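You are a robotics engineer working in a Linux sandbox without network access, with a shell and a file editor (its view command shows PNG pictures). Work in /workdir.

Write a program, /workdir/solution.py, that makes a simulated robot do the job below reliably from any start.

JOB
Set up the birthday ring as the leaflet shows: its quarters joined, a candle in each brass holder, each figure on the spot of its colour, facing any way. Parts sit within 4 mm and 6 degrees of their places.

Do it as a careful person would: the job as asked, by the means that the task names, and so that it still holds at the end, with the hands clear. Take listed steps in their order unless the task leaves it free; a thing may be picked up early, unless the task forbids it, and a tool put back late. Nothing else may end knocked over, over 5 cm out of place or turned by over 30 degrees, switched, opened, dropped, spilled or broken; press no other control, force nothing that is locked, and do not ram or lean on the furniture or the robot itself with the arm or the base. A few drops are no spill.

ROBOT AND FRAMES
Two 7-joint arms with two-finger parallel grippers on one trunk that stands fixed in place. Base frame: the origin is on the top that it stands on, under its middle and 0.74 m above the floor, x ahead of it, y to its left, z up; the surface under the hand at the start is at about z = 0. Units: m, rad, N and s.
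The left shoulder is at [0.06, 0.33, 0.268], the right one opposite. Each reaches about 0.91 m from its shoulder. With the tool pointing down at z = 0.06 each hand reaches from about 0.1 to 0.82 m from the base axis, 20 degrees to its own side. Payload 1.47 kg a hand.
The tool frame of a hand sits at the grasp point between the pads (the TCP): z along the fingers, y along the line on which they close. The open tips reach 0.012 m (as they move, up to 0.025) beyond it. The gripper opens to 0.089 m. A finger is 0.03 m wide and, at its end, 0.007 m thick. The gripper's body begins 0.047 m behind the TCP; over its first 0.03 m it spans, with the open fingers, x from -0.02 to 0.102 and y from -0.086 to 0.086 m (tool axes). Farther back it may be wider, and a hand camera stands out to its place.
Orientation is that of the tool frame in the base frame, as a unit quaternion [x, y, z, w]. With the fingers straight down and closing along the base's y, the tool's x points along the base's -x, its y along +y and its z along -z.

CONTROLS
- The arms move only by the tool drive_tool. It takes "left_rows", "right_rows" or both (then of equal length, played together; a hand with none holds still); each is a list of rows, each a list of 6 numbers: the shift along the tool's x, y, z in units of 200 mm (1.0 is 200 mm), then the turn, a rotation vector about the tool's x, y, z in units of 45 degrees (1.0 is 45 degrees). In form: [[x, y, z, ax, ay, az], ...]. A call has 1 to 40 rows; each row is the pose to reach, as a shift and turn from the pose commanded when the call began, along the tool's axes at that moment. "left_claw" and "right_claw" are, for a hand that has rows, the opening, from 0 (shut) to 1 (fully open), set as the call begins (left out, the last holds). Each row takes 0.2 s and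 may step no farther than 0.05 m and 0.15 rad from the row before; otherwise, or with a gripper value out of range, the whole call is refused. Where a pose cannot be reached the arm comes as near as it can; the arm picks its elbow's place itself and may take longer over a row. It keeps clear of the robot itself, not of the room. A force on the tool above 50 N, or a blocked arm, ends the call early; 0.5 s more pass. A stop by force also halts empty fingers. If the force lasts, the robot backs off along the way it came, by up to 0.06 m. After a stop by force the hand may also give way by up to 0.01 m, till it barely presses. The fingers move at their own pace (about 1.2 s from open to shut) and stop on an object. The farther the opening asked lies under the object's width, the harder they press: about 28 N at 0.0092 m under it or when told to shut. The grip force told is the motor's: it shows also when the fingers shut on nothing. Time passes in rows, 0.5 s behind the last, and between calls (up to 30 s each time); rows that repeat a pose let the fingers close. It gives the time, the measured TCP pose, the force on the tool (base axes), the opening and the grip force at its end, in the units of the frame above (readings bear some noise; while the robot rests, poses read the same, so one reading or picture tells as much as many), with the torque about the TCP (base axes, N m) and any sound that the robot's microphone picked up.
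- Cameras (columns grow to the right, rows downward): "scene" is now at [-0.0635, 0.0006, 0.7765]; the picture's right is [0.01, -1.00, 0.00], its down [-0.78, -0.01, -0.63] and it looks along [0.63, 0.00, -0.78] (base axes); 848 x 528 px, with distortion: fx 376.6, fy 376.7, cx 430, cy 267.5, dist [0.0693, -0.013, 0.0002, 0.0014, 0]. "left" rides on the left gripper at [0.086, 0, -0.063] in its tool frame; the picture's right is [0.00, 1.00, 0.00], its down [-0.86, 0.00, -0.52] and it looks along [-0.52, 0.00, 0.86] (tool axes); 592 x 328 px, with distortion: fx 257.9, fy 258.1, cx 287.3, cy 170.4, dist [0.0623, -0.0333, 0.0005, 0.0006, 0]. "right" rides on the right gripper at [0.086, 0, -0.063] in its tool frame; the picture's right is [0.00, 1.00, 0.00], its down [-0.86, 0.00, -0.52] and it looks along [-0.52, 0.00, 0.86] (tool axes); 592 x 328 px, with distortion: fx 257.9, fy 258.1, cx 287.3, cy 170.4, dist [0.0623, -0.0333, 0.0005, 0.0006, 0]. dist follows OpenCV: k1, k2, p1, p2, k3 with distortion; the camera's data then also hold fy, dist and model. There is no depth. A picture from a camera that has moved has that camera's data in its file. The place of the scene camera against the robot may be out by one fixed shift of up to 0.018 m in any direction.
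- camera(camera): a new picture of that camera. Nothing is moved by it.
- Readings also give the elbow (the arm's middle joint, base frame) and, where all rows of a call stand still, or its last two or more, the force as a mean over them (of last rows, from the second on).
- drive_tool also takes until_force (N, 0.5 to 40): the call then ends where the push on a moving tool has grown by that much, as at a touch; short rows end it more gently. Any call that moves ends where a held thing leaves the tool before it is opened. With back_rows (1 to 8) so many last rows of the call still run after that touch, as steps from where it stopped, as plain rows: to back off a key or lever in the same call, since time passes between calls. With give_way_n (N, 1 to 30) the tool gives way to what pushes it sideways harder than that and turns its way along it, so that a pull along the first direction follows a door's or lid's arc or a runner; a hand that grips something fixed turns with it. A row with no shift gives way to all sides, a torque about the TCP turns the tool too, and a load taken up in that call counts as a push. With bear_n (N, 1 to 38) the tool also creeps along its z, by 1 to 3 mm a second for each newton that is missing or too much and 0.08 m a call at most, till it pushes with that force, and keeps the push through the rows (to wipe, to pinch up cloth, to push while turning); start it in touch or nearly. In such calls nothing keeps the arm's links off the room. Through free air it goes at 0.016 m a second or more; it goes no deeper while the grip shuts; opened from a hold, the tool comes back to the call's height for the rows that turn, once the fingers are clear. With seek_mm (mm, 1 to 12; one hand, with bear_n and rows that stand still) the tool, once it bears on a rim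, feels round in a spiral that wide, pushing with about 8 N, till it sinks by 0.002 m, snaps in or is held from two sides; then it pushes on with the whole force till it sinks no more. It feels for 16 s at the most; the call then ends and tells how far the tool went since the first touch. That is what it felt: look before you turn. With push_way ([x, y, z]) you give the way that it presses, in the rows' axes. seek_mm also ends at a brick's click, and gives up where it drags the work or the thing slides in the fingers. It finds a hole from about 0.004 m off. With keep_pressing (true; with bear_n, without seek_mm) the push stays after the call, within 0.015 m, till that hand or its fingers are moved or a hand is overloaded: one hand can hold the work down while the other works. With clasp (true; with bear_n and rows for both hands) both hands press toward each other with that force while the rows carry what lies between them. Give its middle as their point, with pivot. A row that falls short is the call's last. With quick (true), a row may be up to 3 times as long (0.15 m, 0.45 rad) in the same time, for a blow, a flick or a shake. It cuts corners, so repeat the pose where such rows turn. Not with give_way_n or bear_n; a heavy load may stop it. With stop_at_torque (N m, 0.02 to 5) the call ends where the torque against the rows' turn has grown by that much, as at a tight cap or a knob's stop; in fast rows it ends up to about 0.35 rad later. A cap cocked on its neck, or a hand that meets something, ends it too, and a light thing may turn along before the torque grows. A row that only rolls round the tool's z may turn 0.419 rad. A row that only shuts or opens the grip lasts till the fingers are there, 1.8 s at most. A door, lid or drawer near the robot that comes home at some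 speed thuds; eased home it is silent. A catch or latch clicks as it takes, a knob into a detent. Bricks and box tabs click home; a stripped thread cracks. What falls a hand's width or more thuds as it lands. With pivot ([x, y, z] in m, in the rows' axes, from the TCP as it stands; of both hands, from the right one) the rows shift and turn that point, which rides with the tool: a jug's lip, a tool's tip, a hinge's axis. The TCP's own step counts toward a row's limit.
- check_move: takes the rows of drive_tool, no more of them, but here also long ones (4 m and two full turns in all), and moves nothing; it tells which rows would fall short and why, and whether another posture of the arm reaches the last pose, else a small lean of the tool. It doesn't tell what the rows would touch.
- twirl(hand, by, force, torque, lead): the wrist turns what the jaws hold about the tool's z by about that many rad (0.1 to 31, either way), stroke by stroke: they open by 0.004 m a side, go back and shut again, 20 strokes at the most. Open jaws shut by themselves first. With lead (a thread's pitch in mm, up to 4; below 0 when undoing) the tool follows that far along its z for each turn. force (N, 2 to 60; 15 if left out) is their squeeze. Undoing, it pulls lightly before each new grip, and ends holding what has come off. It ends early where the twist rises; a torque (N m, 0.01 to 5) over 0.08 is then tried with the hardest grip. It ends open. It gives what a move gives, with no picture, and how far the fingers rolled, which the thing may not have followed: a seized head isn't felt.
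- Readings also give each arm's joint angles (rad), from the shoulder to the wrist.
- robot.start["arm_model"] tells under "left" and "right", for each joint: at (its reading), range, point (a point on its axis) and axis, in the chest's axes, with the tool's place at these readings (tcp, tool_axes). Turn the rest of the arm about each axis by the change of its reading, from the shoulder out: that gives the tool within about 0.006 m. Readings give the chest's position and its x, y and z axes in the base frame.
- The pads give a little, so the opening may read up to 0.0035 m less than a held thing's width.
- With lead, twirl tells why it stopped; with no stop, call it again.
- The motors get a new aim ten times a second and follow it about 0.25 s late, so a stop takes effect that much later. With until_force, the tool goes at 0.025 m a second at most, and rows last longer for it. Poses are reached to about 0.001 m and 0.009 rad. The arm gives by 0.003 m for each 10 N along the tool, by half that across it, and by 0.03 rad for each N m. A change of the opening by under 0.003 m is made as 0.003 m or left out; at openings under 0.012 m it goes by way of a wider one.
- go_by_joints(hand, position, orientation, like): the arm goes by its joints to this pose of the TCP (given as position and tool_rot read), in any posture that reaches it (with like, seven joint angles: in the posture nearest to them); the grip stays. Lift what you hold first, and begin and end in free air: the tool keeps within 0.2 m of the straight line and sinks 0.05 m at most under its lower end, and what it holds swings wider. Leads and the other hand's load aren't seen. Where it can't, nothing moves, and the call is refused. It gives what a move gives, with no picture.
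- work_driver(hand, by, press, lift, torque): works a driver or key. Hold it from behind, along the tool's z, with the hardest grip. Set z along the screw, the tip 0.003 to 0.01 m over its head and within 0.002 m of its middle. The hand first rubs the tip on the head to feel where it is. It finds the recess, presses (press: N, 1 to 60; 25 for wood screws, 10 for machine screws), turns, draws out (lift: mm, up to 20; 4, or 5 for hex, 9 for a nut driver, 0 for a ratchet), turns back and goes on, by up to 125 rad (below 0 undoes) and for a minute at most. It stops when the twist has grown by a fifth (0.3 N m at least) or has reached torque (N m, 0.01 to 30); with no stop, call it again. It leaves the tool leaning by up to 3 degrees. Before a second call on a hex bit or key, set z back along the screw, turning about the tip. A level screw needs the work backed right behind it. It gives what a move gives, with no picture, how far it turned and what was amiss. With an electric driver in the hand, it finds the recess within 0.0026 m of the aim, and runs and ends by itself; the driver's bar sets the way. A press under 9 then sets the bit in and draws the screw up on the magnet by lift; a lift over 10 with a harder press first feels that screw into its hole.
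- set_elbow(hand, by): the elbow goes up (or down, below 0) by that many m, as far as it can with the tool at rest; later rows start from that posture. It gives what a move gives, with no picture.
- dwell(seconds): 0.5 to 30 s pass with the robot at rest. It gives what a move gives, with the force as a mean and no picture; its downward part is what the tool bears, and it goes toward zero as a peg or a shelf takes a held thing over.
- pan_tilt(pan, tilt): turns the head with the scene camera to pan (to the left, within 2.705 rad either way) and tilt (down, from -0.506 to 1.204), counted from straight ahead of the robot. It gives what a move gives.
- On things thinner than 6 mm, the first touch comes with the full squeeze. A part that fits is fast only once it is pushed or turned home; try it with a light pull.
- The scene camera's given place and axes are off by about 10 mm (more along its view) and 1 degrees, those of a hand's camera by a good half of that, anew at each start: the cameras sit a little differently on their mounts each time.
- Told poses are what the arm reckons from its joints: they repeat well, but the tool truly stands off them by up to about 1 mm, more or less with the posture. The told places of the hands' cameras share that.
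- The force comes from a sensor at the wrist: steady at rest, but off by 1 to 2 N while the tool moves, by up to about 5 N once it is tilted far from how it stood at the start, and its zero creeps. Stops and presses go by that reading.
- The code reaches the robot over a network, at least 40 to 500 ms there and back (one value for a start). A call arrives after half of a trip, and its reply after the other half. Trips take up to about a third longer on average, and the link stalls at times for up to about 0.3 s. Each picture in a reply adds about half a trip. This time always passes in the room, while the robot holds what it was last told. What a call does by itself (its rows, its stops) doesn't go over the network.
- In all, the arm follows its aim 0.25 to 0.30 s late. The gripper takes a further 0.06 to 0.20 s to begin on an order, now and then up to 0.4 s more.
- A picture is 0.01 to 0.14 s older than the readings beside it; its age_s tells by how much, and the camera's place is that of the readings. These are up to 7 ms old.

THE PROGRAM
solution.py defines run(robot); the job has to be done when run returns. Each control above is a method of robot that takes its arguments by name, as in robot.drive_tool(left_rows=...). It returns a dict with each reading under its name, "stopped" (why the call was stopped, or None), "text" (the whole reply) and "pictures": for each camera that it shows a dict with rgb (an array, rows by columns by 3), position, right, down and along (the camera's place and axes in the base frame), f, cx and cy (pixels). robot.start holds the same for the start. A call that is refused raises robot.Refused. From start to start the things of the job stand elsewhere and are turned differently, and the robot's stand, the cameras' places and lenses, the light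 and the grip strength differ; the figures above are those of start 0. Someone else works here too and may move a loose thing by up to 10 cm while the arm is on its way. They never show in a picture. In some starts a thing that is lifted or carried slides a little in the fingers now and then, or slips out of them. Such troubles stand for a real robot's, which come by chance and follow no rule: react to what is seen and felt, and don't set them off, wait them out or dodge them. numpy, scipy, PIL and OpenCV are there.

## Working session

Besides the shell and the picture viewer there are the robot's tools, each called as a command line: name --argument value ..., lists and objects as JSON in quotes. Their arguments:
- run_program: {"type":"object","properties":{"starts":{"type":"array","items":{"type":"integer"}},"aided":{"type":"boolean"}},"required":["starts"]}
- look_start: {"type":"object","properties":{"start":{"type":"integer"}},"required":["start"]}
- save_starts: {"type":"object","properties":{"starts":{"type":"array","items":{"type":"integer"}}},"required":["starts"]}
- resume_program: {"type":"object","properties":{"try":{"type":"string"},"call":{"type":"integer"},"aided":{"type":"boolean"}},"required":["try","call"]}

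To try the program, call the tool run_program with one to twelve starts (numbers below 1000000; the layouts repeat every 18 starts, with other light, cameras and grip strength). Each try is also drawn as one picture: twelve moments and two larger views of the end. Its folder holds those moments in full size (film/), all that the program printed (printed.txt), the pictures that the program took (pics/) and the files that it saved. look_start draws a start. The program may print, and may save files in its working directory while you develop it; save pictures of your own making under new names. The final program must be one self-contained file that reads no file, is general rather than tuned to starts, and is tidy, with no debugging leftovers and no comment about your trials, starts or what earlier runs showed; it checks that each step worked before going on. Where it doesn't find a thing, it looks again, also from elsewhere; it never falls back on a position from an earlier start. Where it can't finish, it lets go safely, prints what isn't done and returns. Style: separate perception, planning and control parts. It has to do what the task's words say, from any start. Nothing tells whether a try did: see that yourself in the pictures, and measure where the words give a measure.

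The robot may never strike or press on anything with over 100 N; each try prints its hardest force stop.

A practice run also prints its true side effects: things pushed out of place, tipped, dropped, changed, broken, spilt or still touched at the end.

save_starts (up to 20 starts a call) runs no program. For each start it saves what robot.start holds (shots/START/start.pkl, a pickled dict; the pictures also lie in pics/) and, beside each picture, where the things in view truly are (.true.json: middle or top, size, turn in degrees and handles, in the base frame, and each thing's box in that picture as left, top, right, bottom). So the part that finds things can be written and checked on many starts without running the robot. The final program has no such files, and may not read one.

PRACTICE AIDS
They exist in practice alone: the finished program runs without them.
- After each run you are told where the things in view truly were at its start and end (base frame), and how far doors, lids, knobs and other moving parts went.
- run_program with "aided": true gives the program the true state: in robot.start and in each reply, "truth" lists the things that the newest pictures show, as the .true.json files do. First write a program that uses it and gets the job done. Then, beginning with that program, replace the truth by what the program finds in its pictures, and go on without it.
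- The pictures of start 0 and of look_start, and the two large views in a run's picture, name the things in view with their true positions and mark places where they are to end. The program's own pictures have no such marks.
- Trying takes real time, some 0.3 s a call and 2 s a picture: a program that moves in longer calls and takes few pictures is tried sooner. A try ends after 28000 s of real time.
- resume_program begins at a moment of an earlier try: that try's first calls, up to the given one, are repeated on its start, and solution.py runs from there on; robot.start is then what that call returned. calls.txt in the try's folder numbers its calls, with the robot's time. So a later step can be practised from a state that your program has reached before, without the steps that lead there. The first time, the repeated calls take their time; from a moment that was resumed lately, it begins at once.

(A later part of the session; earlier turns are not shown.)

```bash
cd /workdir && cat src/b_geom.py
```

```text
# =============================================================================
# Geometry: poses
# =============================================================================

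def rotation(vector):
    """Rotation matrix of a rotation vector."""
    return cv2.Rodrigues(np.asarray(vector, float))[0]


def rotation_vector(matrix):
    return Rotation.from_matrix(matrix).as_rotvec()


def rot_x(angle):
    return rotation([angle, 0, 0])


def rot_y(angle):
    return rotation([0, angle, 0])


def rot_z(angle):
    return rotation([0, 0, angle])


def pose(position=(0, 0, 0), axes=None):
    """A 4 x 4 pose from a position and a rotation matrix."""
    result = np.eye(4)
    result[:3, 3] = position
    if axes is not None:
        result[:3, :3] = axes
    return result


def inverse(T):
    return pose(-T[:3, :3].T @ T[:3, 3], T[:3, :3].T)


def apply(T, points):
    return np.asarray(points) @ T[:3, :3].T + T[:3, 3]


def shifted(T, shift):
    return pose(T[:3, 3] + shift, T[:3, :3])


def turned(T, vector, about):
    """The pose turned by a rotation vector about a point."""
    turn = rotation(vector)
    return pose(about + turn @ (T[:3, 3] - about), turn @ T[:3, :3])


def unit(vector):
    vector = np.asarray(vector, float)
    return vector / (np.linalg.norm(vector, axis=-1, keepdims=True) + 1e-12)


def wrap(angle):
    return (angle + np.pi) % (2 * np.pi) - np.pi


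def swing(start, end):
    """The shortest rotation vector that takes one direction to another."""
    axis = np.cross(start, end)
    if np.linalg.norm(axis) < 1e-9 and np.dot(start, end) < 0:
        return np.pi * unit(np.cross(start, [0.6, 0.8, 0.1]))
    return unit(axis) * np.arctan2(np.linalg.norm(axis), np.dot(start, end))


def difference(first, second, point):
    """How far a point moves, and by what angle, between two poses of one thing."""
    motion = second @ inverse(first)
    return np.linalg.norm(apply(motion, point) - point), np.linalg.norm(rotation_vector(motion[:3, :3]))


def tilt_of(T):
    """The angle between a part's axis and the vertical."""
    return np.arccos(np.clip(T[2, 2], -1, 1))


def yaw_of(T):
    return np.arctan2(T[1, 0], T[0, 0])


def polar(radius, angle):
    return np.array([radius * np.cos(angle), radius * np.sin(angle), 0.0])


def tool_axes(azimuth, lean=(0, 0, 0)):
    """Fingers down and the camera towards the azimuth, then leant by a level rotation vector."""
    return rotation(lean) @ rot_z(azimuth) @ np.diag([1.0, -1.0, -1.0])


def azimuth_and_lean(T):
    """The inverse of tool_axes."""
    lean = swing(-UP, T[:3, 2])
    return yaw_of(rotation(-lean) @ T[:3, :3]), lean


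SPINS = np.array([pose(axes=rot_z(degrees * DEG)) for degrees in range(0, 360, 15)])


# =============================================================================
# Geometry: shapes as unions of convex solids
# =============================================================================

MATERIALS = ("red", "green", "blue", "yellow", "orange", "pink", "purple", "white", "brass",
             "bore", "wax", "brown", "wood", "board", "table", "floor", "black", "hole")
MATERIAL = {name: index for index, name in enumerate(MATERIALS)}


class Shape:
    """Convex solids, each given as (material, corners in mm), with samples of edges and faces."""

    def __init__(self, solids, spacing=1.5 * MM, sidedness=1):
        self.sidedness = sidedness
        hulls = [ConvexHull(np.array(corners, float) * MM) for _, corners in solids]
        planes = [np.unique(hull.equations.round(7), axis=0) for hull in hulls]
        self.materials = np.array([MATERIAL[material] for material, _ in solids])
        self.planes = np.concatenate(planes)
        self.first_plane = np.cumsum([0] + [len(block) for block in planes[:-1]])
        self.solid_corners = [hull.points[hull.vertices] for hull in hulls]
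        self.corners = np.concatenate(self.solid_corners)
        self.middle = (self.corners.min(0) + self.corners.max(0)) / 2
        self.half_size = self.corners.max(0) - self.middle
        self.radius = np.linalg.norm(self.corners - self.middle, axis=1).max()
        self._sample_edges(hulls, spacing)
        self._sample_faces(hulls, 2 * spacing)
        outline = np.concatenate([self.corners, self.edge_points])
        cells = np.floor(outline / min(2 * spacing, 5 * MM))
        self.probes = outline[np.unique(cells, axis=0, return_index=True)[1]]

    def _sample_edges(self, hulls, spacing):
        rows = []
        for index, hull in enumerate(hulls):
            normals = hull.equations[:, :3]
            for face, side in itertools.product(range(len(normals)), range(3)):
                other = hull.neighbors[face, side]
                if other < face or normals[face] @ normals[other] > 0.9999:
                    continue
                a, b = hull.points[np.delete(hull.simplices[face], side)]
                count = max(1, round(np.linalg.norm(b - a) / spacing))
                for share in (np.arange(count) + 0.5) / count:
                    rows.append([*(a + share * (b - a)), *unit(b - a),
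                                 *normals[face], *normals[other], index])
        rows = np.array(rows)
        points, first, second = rows[:, :3], rows[:, 6:9], rows[:, 9:12]
        material = self.materials[rows[:, 12].astype(int)]
        seam = np.zeros(len(rows), bool)
        for probe in (points + 2e-5 * (first - second), points + 2e-5 * (second - first)):
            seam |= ((self.solid_distances(probe) < 0)
                     & (self.materials == material[:, None])).any(1)
        self.edge_points, self.edge_tangents = points[~seam], rows[~seam, 3:6]
        self.edge_normals = first[~seam], second[~seam]
        self.edge_materials = material[~seam]

    def _sample_faces(self, hulls, spacing):
        corners = np.concatenate([hull.points[hull.simplices] for hull in hulls])
        normals = np.concatenate([hull.equations[:, :3] for hull in hulls])
        materials = np.repeat(self.materials, [len(hull.simplices) for hull in hulls])
        sides = corners[:, 1:] - corners[:, :1]
        areas = np.cumsum(np.linalg.norm(np.cross(sides[:, 0], sides[:, 1]), axis=1) / 2)
        steps = np.arange(0.5, areas[-1] / spacing ** 2)
        face = np.searchsorted(areas, steps * spacing ** 2)
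        shares = np.outer(steps, [0.754877666, 0.569840291]) % 1
        shares = np.where(shares.sum(1, keepdims=True) > 1, 1 - shares, shares)
        points = corners[face, 0] + np.einsum("nk,nkd->nd", shares, sides[face])
        bare = self.solid_distances(points + 2e-5 * normals[face]).min(1) > 0
        self.face_points, self.face_normals = points[bare], normals[face][bare]
        self.face_materials = materials[face][bare]

    def solid_distances(self, points):
        """For each point and solid a lower bound of their distance, negative inside."""
        heights = points @ self.planes[:, :3].T + self.planes[:, 3]
        return np.maximum.reduceat(heights, self.first_plane, axis=1)

    def distance(self, points, far=0.03):
        """A lower bound of the distance to the nearest point, up to far."""
        points = points[(np.abs(points - self.middle) < self.half_size + far).all(1)]
        return min(far, self.solid_distances(points).min()) if len(points) else far

    def box_distance(self, points):
        """The distance to the nearest point, for a shape that is made of boxes."""
        heights = np.maximum(points @ self.planes[:, :3].T + self.planes[:, 3], 0)
        return np.sqrt(np.add.reduceat(heights ** 2, self.first_plane, axis=1).min())

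    def cast(self, origin, directions):
        """For rays in the shape's frame: where each enters (inf if it misses) and the material."""
        slope = (directions @ self.planes[:, :3].T).astype(np.float32)
        height = (self.planes[:, :3] @ origin + self.planes[:, 3]).astype(np.float32)
        slope[slope == 0] = 1e-12
        reach = -height / slope
        enter = np.maximum.reduceat(np.where(slope < 0, reach, 0), self.first_plane, axis=1)
        leave = np.minimum.reduceat(np.where(slope > 0, reach, np.inf), self.first_plane, axis=1)
        enter[enter >= leave] = np.inf
        depth = enter.min(1)
        return depth, np.where(np.isfinite(depth), self.materials[enter.argmin(1)], -1)


def circle(radius, middle=(0, 0), count=24):
    angles = np.arange(count) * 2 * np.pi / count
    return np.c_[np.cos(angles), np.sin(angles)] * radius + middle


def prism(outline, low, high):
    return [(x, y, z) for x, y in outline for z in (low, high)]


def box(xs, ys, zs):
    return list(itertools.product(xs, ys, zs))


def cutout(outline):
    """A piece of a figure: an outline in x and z, as thick as the figures are."""
    return [(x, y, z) for x, z in outline for y in (-6, 6)]


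def taper(low, low_half_width, high, high_half_width):
    return cutout([(-low_half_width, low), (low_half_width, low),
                   (-high_half_width, high), (high_half_width, high)])


# =============================================================================
# Geometry: the parts of the birthday ring
# =============================================================================

RING_INNER, RING_MIDDLE, RING_OUTER = 85.6 * MM, 110 * MM, 134.4 * MM
RING_HEIGHT, BOARD_HEIGHT = 20 * MM, 9 * MM
PEG_LENGTH = 14 * MM
HOLDER_HEIGHT = 29 * MM
CANDLE_SEAT = 15 * MM
FIGURE_THICKNESS = 12 * MM

# Each quarter's place in the ring, and the spots beside its tenon and beside its socket.
QUARTERS = {"blue": (0, "green", "white"), "red": (90 * DEG, "yellow", "pink"),
            "green": (-90 * DEG, "orange", "blue"), "yellow": (180 * DEG, "purple", "red")}
# The colour of each figure's spot, in the order of the leaflet.
FIGURES = {"star": "yellow", "boat": "blue", "tree": "green", "lighthouse": "white",
           "house": "purple", "four": "red", "heart": "pink", "fish": "orange"}

FURNITURE = ("table", "counter", "leaflet", "peg board", "quarter board")
# The floors of the holes in each kind of thing that has any.
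HOLES = {"peg board": np.array(box((-111, -37, 37, 111), (-93, -31, 31, 93), (6,))) * MM,
         "holder": np.array([CANDLE_SEAT * UP]),
         **dict.fromkeys(QUARTERS, np.array([polar(RING_MIDDLE, degrees * DEG) for degrees in (-30, 30, 0)])
                         + (RING_HEIGHT - PEG_LENGTH) * UP)}


def quarter_solids(colour):
    """A quarter about the ring's centre, with x through its middle and the tenon at -45 degrees."""
    def arc(radius, degrees):
        return polar(radius / MM, degrees * DEG)[:2]

    def at_end(degrees, outline):
        return [rot_z(degrees * DEG)[:2, :2] @ point for point in outline]

    inner, outer = RING_INNER / MM, RING_OUTER / MM
    bounds = np.linspace(-41, 37, 17)
    slices = [[arc(RING_INNER, degrees), arc(RING_OUTER, degrees)] for degrees in bounds]
    outlines = [first + second for first, second in zip(slices, slices[1:])]
    socket_floor = at_end(45, [(inner - 0.9, -12.3), (outer - 0.5, -12.3)])
    outlines += [
        slices[0] + at_end(-45, [(inner, 0.6), (outer, 0.6)]),
        at_end(-45, [(103.6, 0.6), (116.4, 0.6), (119.3, -10.7), (100.7, -10.7)]),
        slices[-1] + socket_floor,
        socket_floor[:1] + at_end(45, [(inner, -0.6), (102.4, -0.6), (99.3, -12.3)]),
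        socket_floor[1:] + at_end(45, [(outer, -0.6), (117.6, -0.6), (120.7, -12.3)])]
    solids = [(colour, prism(outline, 0, 20)) for outline in outlines]
    for degrees, spot in zip((-30, 30), QUARTERS[colour][1:]):
        solids.append((spot, prism(circle(17, arc(RING_MIDDLE, degrees), 40), 20, 20.05)))
    for degrees in (-30, 0, 30):
        solids.append(("hole", prism(circle(9, arc(RING_MIDDLE, degrees)), 19, 20.1)))
    return solids


def figure_solids(name):
    """A figure over the foot of its peg, with x along its width."""
    def star_point(angle):
        corners = [(0, 0), (8.6, -36 * DEG), (20.6, 0), (8.6, 36 * DEG)]
        return cutout([polar(radius, angle + off)[:2] + (0, 45.5) for radius, off in corners])

    def heart_half(side):
        return cutout([*circle(10.5, (8.3 * side, 50)), (0, 25.2)])

    def stem(colour, height):
        return colour, box((-4, 4), (-5.9, 5.9), (17, height))

    bodies = {
        "star": [stem("blue", 38)] + [("yellow", star_point((90 + 72 * k) * DEG)) for k in range(5)],
        "boat": [("blue", taper(17, 12, 29.5, 19.8)), ("brown", taper(29.5, 2, 71, 2)),
                 ("red", cutout([(-2, 33.4), (-16.1, 33.4), (-2, 61.2)])),
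                 ("white", cutout([(2, 33.4), (18.7, 33.4), (2, 69)]))],
        "tree": [stem("brown", 27), ("green", taper(27, 18.6, 46, 7)),
                 ("green", taper(46, 13.4, 71, 0))],
        "lighthouse": [("white", taper(17, 12, 32, 9.6)), ("red", taper(32, 9.6, 44, 8.3)),
                       ("white", taper(44, 8.3, 58, 6.8)), ("yellow", taper(58, 5, 66, 5)),
                       ("black", taper(66, 8, 75, 0))],
        "house": [("purple", taper(17, 14, 43, 14)), ("white", taper(43, 18.4, 61, 0))],
        "four": [("red", box((-9.8, -0.8), (-6, 6), (17, 71))), ("red", taper(31, 18, 39, 18)),
                 ("red", cutout([(-0.8, 71), (-0.8, 56.5), (10, 39), (18, 39)]))],
        "heart": [stem("green", 31), ("pink", heart_half(-1)), ("pink", heart_half(1))],
        "fish": [stem("blue", 31), ("orange", cutout(circle((14.7, 12), (-5.3, 41)))),
                 ("orange", cutout([(7, 41), (20, 29.5), (20, 52.5)]))]}
    return [("wood", prism(circle(7.3), 0, 14)), ("wood", prism(circle(11), 14, 17))] + bodies[name]


def round_solids(name):
    """A holder or a candle over its foot."""
    if name == "holder":
        return [("brass", prism(circle(7.3), 0, 14)), ("brass", prism(circle(10.5), 14, 29)),
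                ("bore", prism(circle(7.1), 29, 29.05))]
    return [("wax", prism(circle(6), 0, 80) + prism(circle(4.6), 80, 85.5)
             + prism(circle(1.5), 80, 90))]


def furniture_solids(name):
    """The boards about their middles, the leaflet over its foot, the rest about the table's far left corner."""
    return {
        "table": [("table", box((-900, 0), (-860, 0), (-0.3, 0)))],
        "counter": [("white", box((-900, -171), (25, 500), (-100, 145))),
                    ("white", box((-900, -152), (7, 500), (145, 170))),
                    ("black", box((-900, -152), (75, 500), (170, 600)))],
        "leaflet": [("white", [(x, y, z) for x, z in ((0, 0), (-150, 270), (-150, 0)) for y in (-215, 215)])],
        "quarter board": [("board", box((-149, 149), (-114, 114), (0, 9)))],
        "peg board": [("board", box((-139, 139), (-118, 118), (0, 20)))]
        + [("hole", prism(circle(8, hole / MM, 12), 19, 20.1)) for hole in HOLES["peg board"][:, :2]]}[name]


@lru_cache(maxsize=None)
def shape_of(kind):
    if kind in FURNITURE:
        return Shape(furniture_solids(kind), 4 * MM if "board" in kind else 10 * MM)
    if kind in QUARTERS:
        return Shape(quarter_solids(kind), 2 * MM)
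    return Shape(figure_solids(kind)) if kind in FIGURES else Shape(round_solids(kind), sidedness=0)


@dataclass(eq=False)
class Part:
    """A part of the set: its kind, its pose (None while it is lost) and whether it is in place."""
    kind: str
    T: np.ndarray = None
    placed: bool = False
    last_seen: np.ndarray = None

    def forget(self):
        self.last_seen, self.T, self.placed = self.middle, None, False

    @property
    def shape(self):
        return shape_of(self.kind)

    @property
    def middle(self):
        return apply(self.T, self.shape.middle)

    @property
    def upright(self):
        return tilt_of(self.T) < 20 * DEG


# =============================================================================
# Geometry: the robot
# =============================================================================

MAX_GAP = 0.0888
PAD_HALF_WIDTH = 15.5 * MM
CAMERA_PLACE = np.array([0.086, 0, -0.063])


def fingertip_reach(gap):
    """How far the fingertips lie beyond the TCP; the linkage swings them out as they close."""
    return 0.012 + 0.055 * (np.sqrt(1 - ((gap / 2 - 0.009) / 0.055) ** 2) - 0.764)


@lru_cache(maxsize=None)
def hand_shape(gap_mm, fingers_only=False):
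    """The gripper, its camera and the flange in the tool frame, at an opening in whole mm."""
    tip, half = fingertip_reach(gap_mm * MM) / MM, gap_mm / 2
    solids = []
    for side in (-1, 1):
        def slab(half_width, outline):
            return [(x, side * y, z) for x in (-half_width, half_width) for y, z in outline]

        pad = [(half, tip - 39), (half + 7, tip - 39), (half, tip - 2), (half + 7, tip - 2)]
        solids += [slab(15.5, pad) + slab(13.5, [(half, tip), (half + 7, tip)]),
                   slab(8.5, [(half + y, tip - z) for y in (7, 13.5) for z in (8, 42)]),
                   slab(15, [(half + 1, tip - 39), (half + 16, tip - 39), (half + 18, tip - 46),
                             (min(half + 20, 45), -50), (min(half + 2, 30), -50)])]
        if not fingers_only:
            elbow = min(half + 51, half * 0.75 + 55)
            solids.append(slab(10, [(half + 16, tip - 42), (half + 33, tip - 58), (half + 10, -50),
                                    (elbow, -37 - 0.013 * half ** 2), (elbow, -48 - 0.011 * half ** 2),
                                    (50, -62 - 0.55 * half)]))
    if not fingers_only:
        def section(back, front, half_width, z):
            return [(x, y * side, z) for side in (-1, 1) for x, y in (
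                (back, half_width - 14), (back + 10, half_width),
                (front - 10, half_width), (front, half_width - 14))]

        solids += [section(-22, 30, 47, -46) + section(-25, 33, 54, -56)
                   + section(-33, 36, 52, -105) + section(-39, 39, 45, -152),
                   box((-61, -25), (-18, 18), (-121, -81)),
                   [(x, y, z) for x, z in ((71, -78), (90, -99), (112, -86), (100, -64), (86, -66))
                    for y in (-16, 16)],
                   [(x, y, z) for x, z in ((35, -127), (35, -112), (80, -82), (86, -94))
                    for y in (-7, 7)],
                   prism(circle(41, count=12), -200, -150), box((-12, 12), (-55, 55), (-177, -152))]
    return Shape([("black", corners) for corners in solids], 5 * MM)


@lru_cache(maxsize=None)
def upper_arm_shape():
    """The upper arm, with x along it and y towards the trunk, where it bulges."""
    return Shape([("white", [(x, y, side * z) for x, half in ((0, 21), (130, 73), (290, 73)) for side in (-1, 1)
                             for y, z in ((-50, half), (85, half), (107, half - 20))])], 20 * MM)


class Kinematics:
    """One arm's joints, from the model that the robot tells."""

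    def __init__(self, model, chest):
        self.zero = np.array(model["at"])
        self.limits = np.array(model["range"])
        self.points = np.array(model["point"]) + chest
        self.axes = unit(model["axis"])
        self.tool = pose(np.array(model["tcp"]) + chest,
                         Rotation.from_matrix(np.array(model["tool_axes"]).T).as_matrix())
        self.shoulder, self.sense = self.points[0], np.sign(self.axes[0, 2])
        self.margin = 1.5 * MM

    def forward(self, joints):
        """The tool's pose, and a point on each joint's axis and that axis."""
        turn, shift = np.eye(3), np.zeros(3)
        points, axes = np.empty((7, 3)), np.empty((7, 3))
        for index, change in enumerate(joints - self.zero):
            points[index], axes[index] = turn @ self.points[index] + shift, turn @ self.axes[index]
            turn = turn @ rotation(self.axes[index] * change)
            shift = points[index] - turn @ self.points[index]
        return pose(shift, turn) @ self.tool, points, axes

    def heading(self, position):
        return np.arctan2(*(position - self.shoulder)[1::-1])

    def solve(self, T, joints, swivel=1.0):
        """The nearest joints that reach a pose, as the arm picks them, or None; swivel weighs the upper arm's roll."""
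        joints = np.array(joints, float)
        for _ in range(30):
            reached, points, axes = self.forward(joints)
            turn = cv2.Rodrigues(T[:3, :3] @ reached[:3, :3].T)[0].ravel()
            error = np.r_[T[:3, 3] - reached[:3, 3], 0.3 * turn]
            if np.abs(error).max() < 3e-4:
                return joints
            jacobian = np.c_[np.cross(axes, reached[:3, 3] - points), 0.3 * axes].T
            jacobian[:, 2] *= swivel
            step = jacobian.T @ np.linalg.solve(jacobian @ jacobian.T + 2e-4 * np.eye(6), error)
            step[2] *= swivel
            joints += step * min(1, 0.5 / np.abs(step).max())
        return None

    def posture(self, T):
        """The plain, elbow-up joints for a pose, or None where they come near a limit."""
        heading = self.heading(T[:3, 3])
        azimuth, lean = azimuth_and_lean(T)
        roll = wrap(azimuth - heading)
        joints = np.array([self.sense * heading, 0.3, 0, 1.9, 0, 0.95, -self.sense * roll])
        steps = 1 + int(np.linalg.norm(lean) / (20 * DEG))
        for share in np.arange(1, steps + 1) / steps:
            axes = tool_axes(azimuth, share * lean)
            # The wrist's place is kept while the tool is leant, so that no step is out of reach.
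            position = T[:3, 3] + 0.25 * (axes[:, 2] - T[:3, 2])
            joints = self.solve(pose(position, axes), joints, 0.3)
            if joints is None:
                return None
        return joints if self.at_ease(joints, 0.25) else None

    def rolled(self, T, joints, roll):
        """The joints for a pose with the upper arm at a given roll, which swings the elbow aside; or None."""
        return self.solve(T, np.r_[joints[:2], roll, joints[3:]], 0)

    def at_ease(self, joints, margin):
        """Whether all joints keep this far from their limits and the elbow from being stretched."""
        room = np.minimum(joints - self.limits[:, 0], self.limits[:, 1] - joints)
        return room.min() > margin and joints[3] > 0.4 + margin

    def links(self, joints):
        """The upper arm's pose, and points along the forearm and the wrist."""
        tool, points, axes = self.forward(joints)
        along, inward, flange = unit(points[2] - points[1]), self.sense * axes[1], apply(tool, (0, 0, -0.21))
        return (pose(points[1], np.c_[along, inward, np.cross(along, inward)]),
                np.concatenate([np.linspace(points[3], points[5], 8), np.linspace(points[5], flange, 3)]))

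    def line(self, start, end, joints=None, step=0.04, turn=0.13):
        """Poses along a straight line; the tool rolls the way that keeps its joint in range."""
        (first, first_lean), (last, last_lean) = azimuth_and_lean(start), azimuth_and_lean(end)
        first = wrap(first - self.heading(start[:3, 3]))
        last = wrap(last - self.heading(end[:3, 3]))
        if joints is not None:
            first = wrap(first + self.sense * joints[6]) - self.sense * joints[6]
        shift = end[:3, 3] - start[:3, 3]
        angle = (abs(last - first + self.heading(end[:3, 3]) - self.heading(start[:3, 3]))
                 + np.linalg.norm(last_lean - first_lean))
        count = 1 + int(max(np.linalg.norm(shift) / step, angle / turn))
        poses = []
        for share in np.arange(1, count + 1) / count:
            position = start[:3, 3] + share * shift
            azimuth = self.heading(position) + first + share * (last - first)
            poses.append(pose(position, tool_axes(azimuth, first_lean + share * (last_lean - first_lean))))
        return poses
```

```bash
cd /workdir && cat dv.py rec.py sm.py
```

```text
"""development helpers"""
import pickle, glob, json, time, sys
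from scipy.spatial.distance import cdist
from core import *
import core
from mont import mont
np.set_printoptions(precision=4,suppress=True,linewidth=200)
def toolpose(r,h): return pose(r[h+'_position'],Rotation.from_quat(r[h+'_tool_rot']).as_matrix())
def views_of(log,cams=None):
    cams=cams or {'left':Camera(),'right':Camera()}
    return [View(p,cams[h],toolpose(r,h),r[h+'_finger_gap']) for h,r,p in log],cams
def bgr(v): return np.clip(v.rgb[:,:,::-1],0,255).astype(np.uint8).copy()
def overlay(v,items,s=2,occl=True,crop=None):
    im=cv2.resize(bgr(v),None,fx=s,fy=s,interpolation=cv2.INTER_CUBIC)
    for k,(sh,T) in enumerate(items):
        o=visible_outline(v,sh,T,[it for j,it in enumerate(items) if j!=k] if occl else [])
        if len(o.points):
            for u in v.project(apply(T,o.points))[0]:
                cv2.circle(im,tuple(((u+.5)*s*16-8).astype(int)),10,(255,255,0),-1,cv2.LINE_AA,4)
    if crop is not None:
        u=((v.project(crop[0])[0]+.5)*s).astype(int); r=crop[1]
        im=cv2.getRectSubPix(im,(2*r,2*r),(float(u[0]),float(u[1])))
    return im
def labels(v,items):
    H,W=v.valid.shape
    uu,vv=np.meshgrid(np.arange(W),np.arange(H))
    d=np.stack([(uu-v.centre[0])/v.focal[0],(vv-v.centre[1])/v.focal[1],np.ones((H,W))],-1)@v.T[:3,:3].T
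    dep=np.full((H,W),np.inf); lab=np.full((H,W),-1); own=np.full((H,W),-1)
    for k,(sh,T) in enumerate([*items,v.fingers]):
        m=v.cover(sh,T,1)
        if not m.any(): continue
        dd=d[m]@T[:3,:3]; o=apply(inverse(T),v.T[:3,3])
        z,ma=map(np.concatenate,zip(*[sh.cast(o,dd[i:i+8000]) for i in range(0,len(dd),8000)]))
        b=z<dep[m]; idx=tuple(a[b] for a in np.nonzero(m)); dep[idx]=z[b]; lab[idx]=ma[b]; own[idx]=k
    return lab,own,d
def gmm(X,k,it=25,seed=0):
    from scipy.cluster.vq import kmeans2
    rng=np.random.default_rng(seed); X=X[rng.permutation(len(X))[:30000]].astype(float)
    l=kmeans2(X*[1,1,.4],k,minit='++',seed=seed)[1] if k>1 else np.zeros(len(X),int)
    R=np.eye(k)[l]; U=np.ones_like(R)
    for _ in range(it):
        out=[];P=[];Us=[]
        for j in range(k):
            w=R[:,j]*U[:,j]; m=w@X/w.sum(); C=((X-m).T*w)@(X-m)/R[:,j].sum()+np.diag([.018,.018,.06])**2
            Lc=np.linalg.cholesky(C); d=(((X-m)@np.linalg.inv(Lc).T)**2).sum(1)
            P.append(R[:,j].mean()*(1+d/10)**-6.5/np.prod(np.diag(Lc))); Us.append(13/(10+d)); out.append((m,Lc,R[:,j].mean()))
        P=np.array(P).T; R=P/P.sum(1,keepdims=True); U=np.array(Us).T
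    return out
def write_colours(S,K):
    lines=[]
    for name in MATERIALS:
        if name not in S: continue
        X=np.concatenate(S[name])
        for m,Lc,w in gmm(X,K.get(name,1)):
            print(name,len(X),round(w,2),m)
            if w>0.04: lines.append(f'    ("{name}", {tuple(int(round(a*1000)) for a in m)}, {tuple(int(round(a*1000)) for a in Lc[np.tril_indices(3)])}),')
    open('/workdir/src/c_colours.py','w').write('''
# =============================================================================
# Perception: colours and views
# =============================================================================

# The materials' colours as clusters of colour_features, in thousandths: the
# mean, and the lower triangle of the covariance's Cholesky root.
COLOURS = (
'''+'\n'.join(lines)+'\n)\n')
def load(run): return pickle.load(open(f'/workdir/runs/{run}/rec.pkl','rb'))
def calls(run,lo=0,hi=10000,side=None):
    for i,(n,kw,r) in enumerate(load(run)):
        if not lo<=i<hi or n in('start','camera'): continue
        if isinstance(r,str): print(i,n,'REFUSED',r); continue
        h='left' if 'left_rows' in kw or kw.get('hand')=='left' else 'right'
        if side and h!=side: continue
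        T=toolpose(r,h); az,le=azimuth_and_lean(T); t=r['text']; extra=[l for l in t.split('\n') if not l.split(':')[0].startswith(('time','left','right','chest','head'))]
        print(i,f"{r['time_s']:.0f}s",h[0],len(kw.get(h+'_rows',[])),T[:3,3],round(az/DEG),(le[:2]/DEG).round(),np.round(r[h+'_joint angles'],2),r[h+'_finger_gap'],r[h+'_ft_force'],{k:(round(v,3) if isinstance(v,float) else v) for k,v in kw.items() if 'rows' not in k} or '',' '.join(extra))
def rec_views(run):
    cams={'left':Camera(),'right':Camera()}; V=[]; last=None
    for i,(n,kw,r) in enumerate(load(run)):
        if isinstance(r,str): continue
        if n=='camera':
            h=kw['camera']
            if h!='scene': v=View(r['pictures'][h],cams[h],toolpose(last,h),last[h+'_finger_gap']); v.side=h; v.index=i; V.append(v)
        else: last=r
    return V,cams
RUNS={s:(f'007_start{s}' if s<9 and s!=7 else f'008_start{s}') for s in range(18)}
NAMES={'blue ring':'blue','green ring':'green','yellow ring':'yellow','red ring':'red','holder':'holder','beeswax':'candle','four':'four','boat':'boat','fish':'fish','lighthouse':'lighthouse','star':'star','heart':'heart','tree':'tree','house':'house'}
def truth(s):
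    out={}
    for f in glob.glob(f'/workdir/shots/{s}/pics/*.true.json'):
        for t in json.load(open(f))['things']:
            k=[v for n,v in NAMES.items() if n in t['name']]
            if k: out[(k[0],tuple(t['centre']))]=t
    return [(k[0],t) for k,t in out.items()]
def centre(kind,T):
    return apply(T,np.array([0.097,0,0.01]) if kind in QUARTERS else np.array([0,0,shape_of(kind).middle[2]]))
def cal_views(s):
    V,cams=rec_views(RUNS[s]); C=pickle.load(open('/workdir/cals.pkl','rb'))
    for h in cams: cams[h].correction=C[s,h][0]; cams[h].offset=C[s,h][2]
    return V
def ortho(V,z,x0,x1,y0,y1,res,how='median'):
    xs=np.arange(x1,x0,-res); ys=np.arange(y1,y0,-res); X,Y=np.meshgrid(xs,ys,indexing='ij'); P=np.stack([X,Y,np.full(X.shape,z)],-1); A=[]
    for v in V:
        uv=v.project(P)[0].astype(np.float32); im=cv2.remap(v.rgb,uv[...,0],uv[...,1],cv2.INTER_LINEAR)
        ok=(v.valid&~v.cover(*v.fingers,4))[v.pixels(P)]; im[~ok]=np.nan; A.append(im)
    import warnings; warnings.simplefilter('ignore')
    return np.nan_to_num(np.nanmedian(np.array(A),0))[:,:,::-1].clip(0,255).astype(np.uint8).copy()
BGR={'red':(40,40,200),'green':(40,140,40),'blue':(200,90,40),'yellow':(30,200,230),'orange':(30,130,240),'pink':(170,130,240),'purple':(170,70,130),'white':(245,245,245),'brass':(40,130,160),'wax':(60,180,220),'brown':(40,70,110),'wood':(120,160,200),'board':(170,205,225),'table':(150,185,150),'floor':(90,90,90),'black':(30,30,30),'hole':(60,60,60),'bore':(20,70,90)}
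def topview(items,res=0.0016,box_=(0.2,0.8,-0.46,0.5),label=''):
    x0,x1,y0,y1=box_; im=np.full((int((x1-x0)/res),int((y1-y0)/res),3),110,np.uint8); sol=[]
    for sh,T in items:
        for c,m in zip(sh.solid_corners,sh.materials):
            p=apply(T,c); sol.append((p[:,2].max(),p,MATERIALS[m]))
    for z,p,m in sorted(sol,key=lambda a:a[0]):
        uv=np.c_[(y1-p[:,1])/res,(x1-p[:,0])/res]; h=cv2.convexHull((uv*16).astype(np.int32))
        cv2.fillConvexPoly(im,h,BGR[m],cv2.LINE_AA,4)
    cv2.putText(im,label,(im.shape[1]//2,20),0,0.7,(0,0,0),2)
    return im
def gt_scene(s,name='gt'):
    L=pickle.load(open(f'/workdir/v/{name}{s}.pkl','rb')); sc=Scene()
    for p,row in zip([*sc.furniture.values(),*sc.parts],L):
        assert p.kind==row[0],(p.kind,row[0]); p.T=row[1]
    return sc
from pv import picmap
def pic_views(run,start,gaps=lambda c:0.0888):
    st=pickle.load(open(f'/workdir/shots/{start}/start.pkl','rb')); cams={'left':Camera(),'right':Camera()}; V={}
    mount={h:inverse(toolpose(st,h))@View(st['pictures'][h],Camera(),toolpose(st,h),0.08).told for h in cams}
    class L(dict):
        def __missing__(s,c):
            f=s.M[c]; h=f.split('_')[-1][:-4]; p=json.load(open(f[:-3]+'json')); p['rgb']=cv2.imread(f)[:,:,::-1]
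            T=pose(p['position'],Rotation.from_matrix(np.array([p['right'],p['down'],p['along']]).T).as_matrix())
            v=View(p,cams[h],T@inverse(mount[h]),gaps(c)); v.side=h; v.index=c; s[c]=v; return v
    V=L(); V.M=picmap(run)
    t=[t for k,t in truth(start) if k=='blue'][0]; yaw=(t['yaw']+90)*DEG
    T0=pose(np.array(t['centre'])-polar(0.097,yaw)-0.01*UP,rot_z(yaw)); cs=sorted(V.M)[:27]
    for h,orb in (('right',cs[2:8]),('left',cs[14:20])):
        b=calibrate([V[c] for c in orb],shape_of('blue'),T0)
        m=[V[c] for c in cs if V[c].side==h and agreement([V[c]],shape_of('blue'),b)>0.3]
        b=calibrate(m,shape_of('blue'),b); print(h,len(m),cams[h].offset*1000,cams[h].correction[:3,3]*1000,rotation_vector(cams[h].correction[:3,:3])/DEG,apply(b,shape_of('blue').middle))
    return V
class Run:
    """views of a recorded run with its calibration, and scenes from its snapshots"""
    def __init__(s,run):
        s.run=run; s.log=load(run); s.snaps=pickle.load(open(f'/workdir/runs/{run}/snaps.pkl','rb')); s.M=picmap(run); s.cams={}; s.cache={}
        for h,row in zip(('left','right'),s.snaps[0]['arms']):
            c=s.cams[h]=Camera(); _,_,c.correction,c.offset,c.gain,m=row; c.mounts=[m]*300
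    def last(s,c):
        while s.log[c][0]=='camera' or isinstance(s.log[c][2],str): c-=1
        return s.log[c][2]
    def pics(s,lo=0,hi=99999): return [c for c,l in enumerate(s.log) if l and l[0]=='camera' and lo<=c<=hi]
    def __getitem__(s,c):
        if c not in s.cache:
            h=s.log[c][1]['camera']; p=dict(s.log[c][2]['pictures'][h]); p['rgb']=cv2.imread(s.M[c])[:,:,::-1]; r=s.last(c)
            v=View(p,s.cams[h],toolpose(r,h),r[h+'_finger_gap']); v.side=h; v.index=c; s.cache[c]=v
        return s.cache[c]
    def scene(s,c,after=False):
        sn=[x for x in s.snaps if x['call']>=c][0] if after else [x for x in s.snaps if x['call']<=c][-1]; sc=Scene()
        for t,row in zip((*sc.furniture.values(),*sc.parts),sn['things']): t.T,t.placed=row
        sc.site=sn['site']; return sc
def label(im,t): cv2.putText(im,str(t),(4,16),0,0.55,(0,0,0),3); cv2.putText(im,str(t),(4,16),0,0.55,(255,255,255),1); return im
def grid(ims,cols,f='/workdir/v/a.png'):
    ims=ims+[np.zeros_like(ims[0])]*(-len(ims)%cols); cv2.imwrite(f,np.vstack([np.hstack(ims[i:i+cols]) for i in range(0,len(ims),cols)]))
def episodes(run):
    """(R, scene, part, held pose from the look before the grip, held views)"""
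    import re
    R=Run(run); L=open(f'/workdir/runs/{run}/printed.txt').read().split('\n'); M=[(int(m[1]),m[2]) for l in L if (m:=re.match(r'\[(\d+)\] MOVE (\w+)',l))]+[(99999,'')]
    H=[int(m[1]) for l in L if (m:=re.match(r'\[(\d+)\] +held',l))]
    for (a,kind),(b,_) in zip(M,M[1:]):
        cs=[c for c in H if a<c<=b]
        if not cs: continue
        sc=R.scene(a); v=R[cs[0]]; p=min(sc.of_kind(kind),key=lambda p:9 if p.T is None else np.linalg.norm(p.middle-v.tool[:3,3]))
        sc.refit(p,[R[R.pics(a+1,b)[0]]],True)
        if p.T is None: continue
        held=inverse(v.tool)@p.T
        if kind not in QUARTERS:
            held[1,3]=0
            if p.shape.sidedness and abs(held[1,1])>0.9: held=turned(held,swing(held[:3,1],np.array([0,np.sign(held[1,1]),0])),held[:3,3])
        yield R,sc,p,held,cs


# ---- development instrumentation ----
import time as _time, pickle as _pickle, traceback as _tb
np.set_printoptions(precision=4, suppress=True, linewidth=200)
_STATE = None
def _strip(r): return dict(r, pictures={c: {k: v for k, v in p.items() if k != 'rgb'} for c, p in r.get('pictures', {}).items()})
def _snap(job):
    sc = job.scene
    return dict(call=len(_R.log) - 1, start=_strip(_R.start), site=job.planner.site, things=[(t.T, t.placed) for t in (*sc.furniture.values(), *sc.parts)],
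                arms=[(a.parked, a.told_aim, a.camera.correction, a.camera.offset, a.camera.gain, a.camera.mount) for a in job.pilot.arms])
def _restore(job):
    sc = job.scene; job.planner.site = _STATE['site']
    for t, row in zip((*sc.furniture.values(), *sc.parts), _STATE['things']): t.T, t.placed = row
    for a, row in zip(job.pilot.arms, _STATE['arms']):
        a.parked, a.told_aim, a.camera.correction, a.camera.offset, a.camera.gain, m = row; a.camera.mounts = [m] * 30; a.look()
class Recorder:
    def __init__(s, robot):
        s.robot, s.start, s.Refused, s.snaps, s.first = robot, robot.start, robot.Refused, [], 0
        if _STATE:
            s.start = dict(_STATE['start'], **robot.dwell(seconds=0.5)); s.first = _STATE['call'] + 1
        s.log = [None] * s.first + [('start', {}, _strip(s.start))]
    def __getattr__(s, name):
        def call(**kw):
            try:
                r = getattr(s.robot, name)(**kw)
            except s.Refused as e:
                s.log.append((name, kw, str(e))); raise
            s.log.append((name, kw, _strip(r)))
            t = r.get('text', '')
            if name != 'camera':
                odd = [l for l in t.split('\n') if not l.startswith(('time', 'left', 'right', 'chest', 'head')) and 'as much as was asked' not in l and 'since the first touch' not in l]
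                if odd: _p('    !!', ' | '.join(odd)[:400])
            return r
        return call
    def save(s):
        _pickle.dump(s.log, open('rec.pkl', 'wb')); _pickle.dump(s.snaps, open('snaps.pkl', 'wb'))
_R = None
_LOG = open('log.txt', 'w')
import builtins as _b
def print(*a): _b.print(*a); _b.print(*a, file=_LOG, flush=True)
def _p(*a): _b.print(f'[{len(_R.log) - 1}]', *a, file=_LOG, flush=True)
def _d(T):
    az, le = azimuth_and_lean(T); return f'{T[:3,3].round(3)} az{az/DEG:.0f} lean{np.linalg.norm(le)/DEG:.0f}'
def _m(v): return '(' + ' '.join(f'{x:.1f}' for x in v) + ')'
def _delta(A, B, p):
    D = B @ inverse(A); return _m((apply(D, p) - p) * 1000) + _m(rotation_vector(D[:3, :3]) / DEG)
def _wrap(owner, name):
    def deco(f):
        old = owner[name] if isinstance(owner, dict) else getattr(owner, name)
        static = not isinstance(owner, dict) and isinstance(owner.__dict__[name], staticmethod)
        new = lambda *a, **k: f(old, *a, **k)
        if isinstance(owner, dict): owner[name] = new
        else: setattr(owner, name, staticmethod(new) if static else new)
    return deco
@_wrap(Job, 'build')
def _(old, job):
    if _STATE: job.lookout.first_survey = lambda: _restore(job)
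    old(job)
@_wrap(Job, 'attempt')
def _(old, job, m):
    _R.snaps.append(_snap(job))
    a = m.arm; e = a.read('elbow') - a.kinematics.shoulder; h = a.kinematics.heading(a.T[:3, 3])
    _p(f'MOVE {m.part.kind} {a.side[0]} c{m.cost:.1f} (g{m.grasp.cost:.1f} p{m.pick.cost:.1f} r{m.release.cost:.1f}) w{m.grasp.width*1000:.0f} {_d(m.pick.way[0])} -> {_d(m.release.way[0])}', 'FINAL' if m.seat.final else f'tilt{tilt_of(m.seat.T)/DEG:.0f}', f't={max(x.reading["time_s"] for x in job.pilot.arms):.0f}')
    old(job, m)
    if m.seat.final and m.part.T is not None and all(h.T is not None for h in m.seat.hosts): _p('    misfit', _m(np.array(m.seat.misfit(m.part)) * (1000, 1000, 1 / DEG)))
@_wrap(Scene, 'refit')
def _(old, sc, part, views, wanted):
    T, mid = part.T, part.middle; old(sc, part, views, wanted)
    if part.T is None: _p('    refit', part.kind, 'LOST')
    elif part.T is T: wanted and _p('    refit', part.kind, 'unseen')
    elif wanted or difference(T, part.T, mid)[0] > 0.002: _p('    refit', part.kind, _delta(T, part.T, mid), f'{agreement(views, part.shape, part.T, sc.known([part])):.2f}')
@_wrap(Scene, 'update')
def _(old, sc, *a):
    g = old(sc, *a)
    if g: _p('    gone', [(p.kind, p.last_seen.round(3)) for p in g])
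    return g
@_wrap(Arm, 'straighten')
def _(old, a):
    def off(): e = a.read('elbow') - a.kinematics.shoulder; h = a.kinematics.heading(a.T[:3, 3]); return 1000 * (e[1] * np.cos(h) - e[0] * np.sin(h))
    o, t, T = off(), a.reading['time_s'], a.T; old(a)
    if a.reading['time_s'] > t: _p(f'    elbow {o:.0f} -> {off():.0f} {a.reading["time_s"] - t:.1f}s', _delta(T, a.T, T[:3, 3]))
@_wrap(Arm, 'roll_elbow')
def _(old, a, roll):
    j, T, t = a.read('joint angles'), a.T, a.reading['time_s']; old(a, roll)
    _p(f'    ROLL {roll:.2f}', j.round(2), '->', a.read('joint angles').round(2), f'{a.reading["time_s"] - t:.1f}s', _delta(T, a.T, T[:3, 3]))
@_wrap(Arm, 'press')
def _(old, a, rows, **k):
    T = a.T; old(a, rows, **k); _p('    press', *k, _m((a.T - T)[:3, 3] @ np.c_[T[:3, 0], T[:3, 1], UP] * 1000), f'{difference(T, a.T, UP)[1]/DEG:.1f}deg F{_m(a.read("ft_force"))}')
@_wrap(Job, 'inspect')
def _(old, job):
    _p('INSPECT'); old(job); sc = job.scene
    _p('    ring', ' '.join(p.kind[:4] + _m(min((np.array(s.misfit(p)) * (1000, 1000, 1 / DEG) for s in seats_for(sc, p, job.planner.site)), key=lambda m: m[0], default=())) for p in sc.parts if p.T is not None and p.placed))
@_wrap(Scene, 'find')
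def _(old, sc, views, *a):
    things = sc.lost(); t = _time.time(); old(sc, views, *a)
    _p(f'FIND {len(views)} views {_time.time()-t:.0f}s', ' '.join(f'{p.kind}:{p.score:.2f}' + (f'@{p.middle.round(3)}/{tilt_of(p.T)/DEG:.0f}' if p.T is not None and len(things) < 8 else '') for p in things if p.score < 0.72 or len(things) < 8))
@_wrap(globals(), 'fit_held')
def _(old, view, shape, held, trust, occ):
    r = old(view, shape, held, trust, occ)
    _p('    held', None if r is None else _delta(held, r, np.array([0, 0, .018])) + f' {agreement([view], shape, view.tool @ r, occ):.2f}')
    return r
@_wrap(Handler, '_lower')
def _(old, arm, seat, tool, attempt):
    h = old(arm, seat, tool, attempt)
    _p(f'    lower {h*1000:.1f} of {seat.depth*1000:.0f} gap {arm.gap} off', _m((arm.T - tool)[:3, 3] @ tool[:3, :2] * 1000))
    return h
@_wrap(Arm, 'look')
def _(old, arm):
    v = old(arm); v.index = len(_R.log) - 1; v.aim = arm.aim; _VIEWS.append(v.index); return v
_VIEWS = []
_run = run
def run(robot):
    global _R
    _R = Recorder(robot); t = _time.time()
    try: _run(_R)
    except Exception: print(_tb.format_exc())
    finally:
        print(f'{len(_R.log)} calls, {len(_VIEWS)} pictures, {_time.time()-t:.0f}s real, cpu {_time.process_time():.0f}s')
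        if not getattr(type(robot), 'replay', False): _R.save()
"""python sm.py RUNPREFIX... : condensed logs"""
import sys,glob,re,os
for d in sorted(x for a in sys.argv[1:] for x in glob.glob(f'/workdir/runs/{a}*')):
    print('==',os.path.basename(d)); f=d+'/log.txt' if os.path.exists(d+'/log.txt') else d+'/printed.txt'; last=''; move=''; seen=set()
    for l in open(f):
        l=re.sub(r'  +',' ',l.rstrip()).replace('[ ','[').replace(' ]',']')
        if 'MOVE' in l:
            move=l
            if 'FINAL' not in l or re.search(r'lean[3-9]\d',l): print(l); move=''
            continue
        if '!!' in l:
            l=re.sub(r'(\| )?hardest press of base.*','',l) if 'hardest' in seen else l
            if 'hardest' in l: seen.add('hardest')
            if l.rstrip().endswith('!!') or ('a touch' in l and 'leant' not in l and '-v' not in sys.argv): continue
        m=re.search(r'lower (\S+) of (\d+)',l)
        if any(k in l for k in('Trouble','!!','FIND','gone','LOST','INSPECT','None','Not in','Cannot','Traceback','Error','calls,','seek')) or (m and (float(m[1])>4 or float(m[1])<-3)):
            if move: print(move); move=''
            print('   ',l[:230])
```

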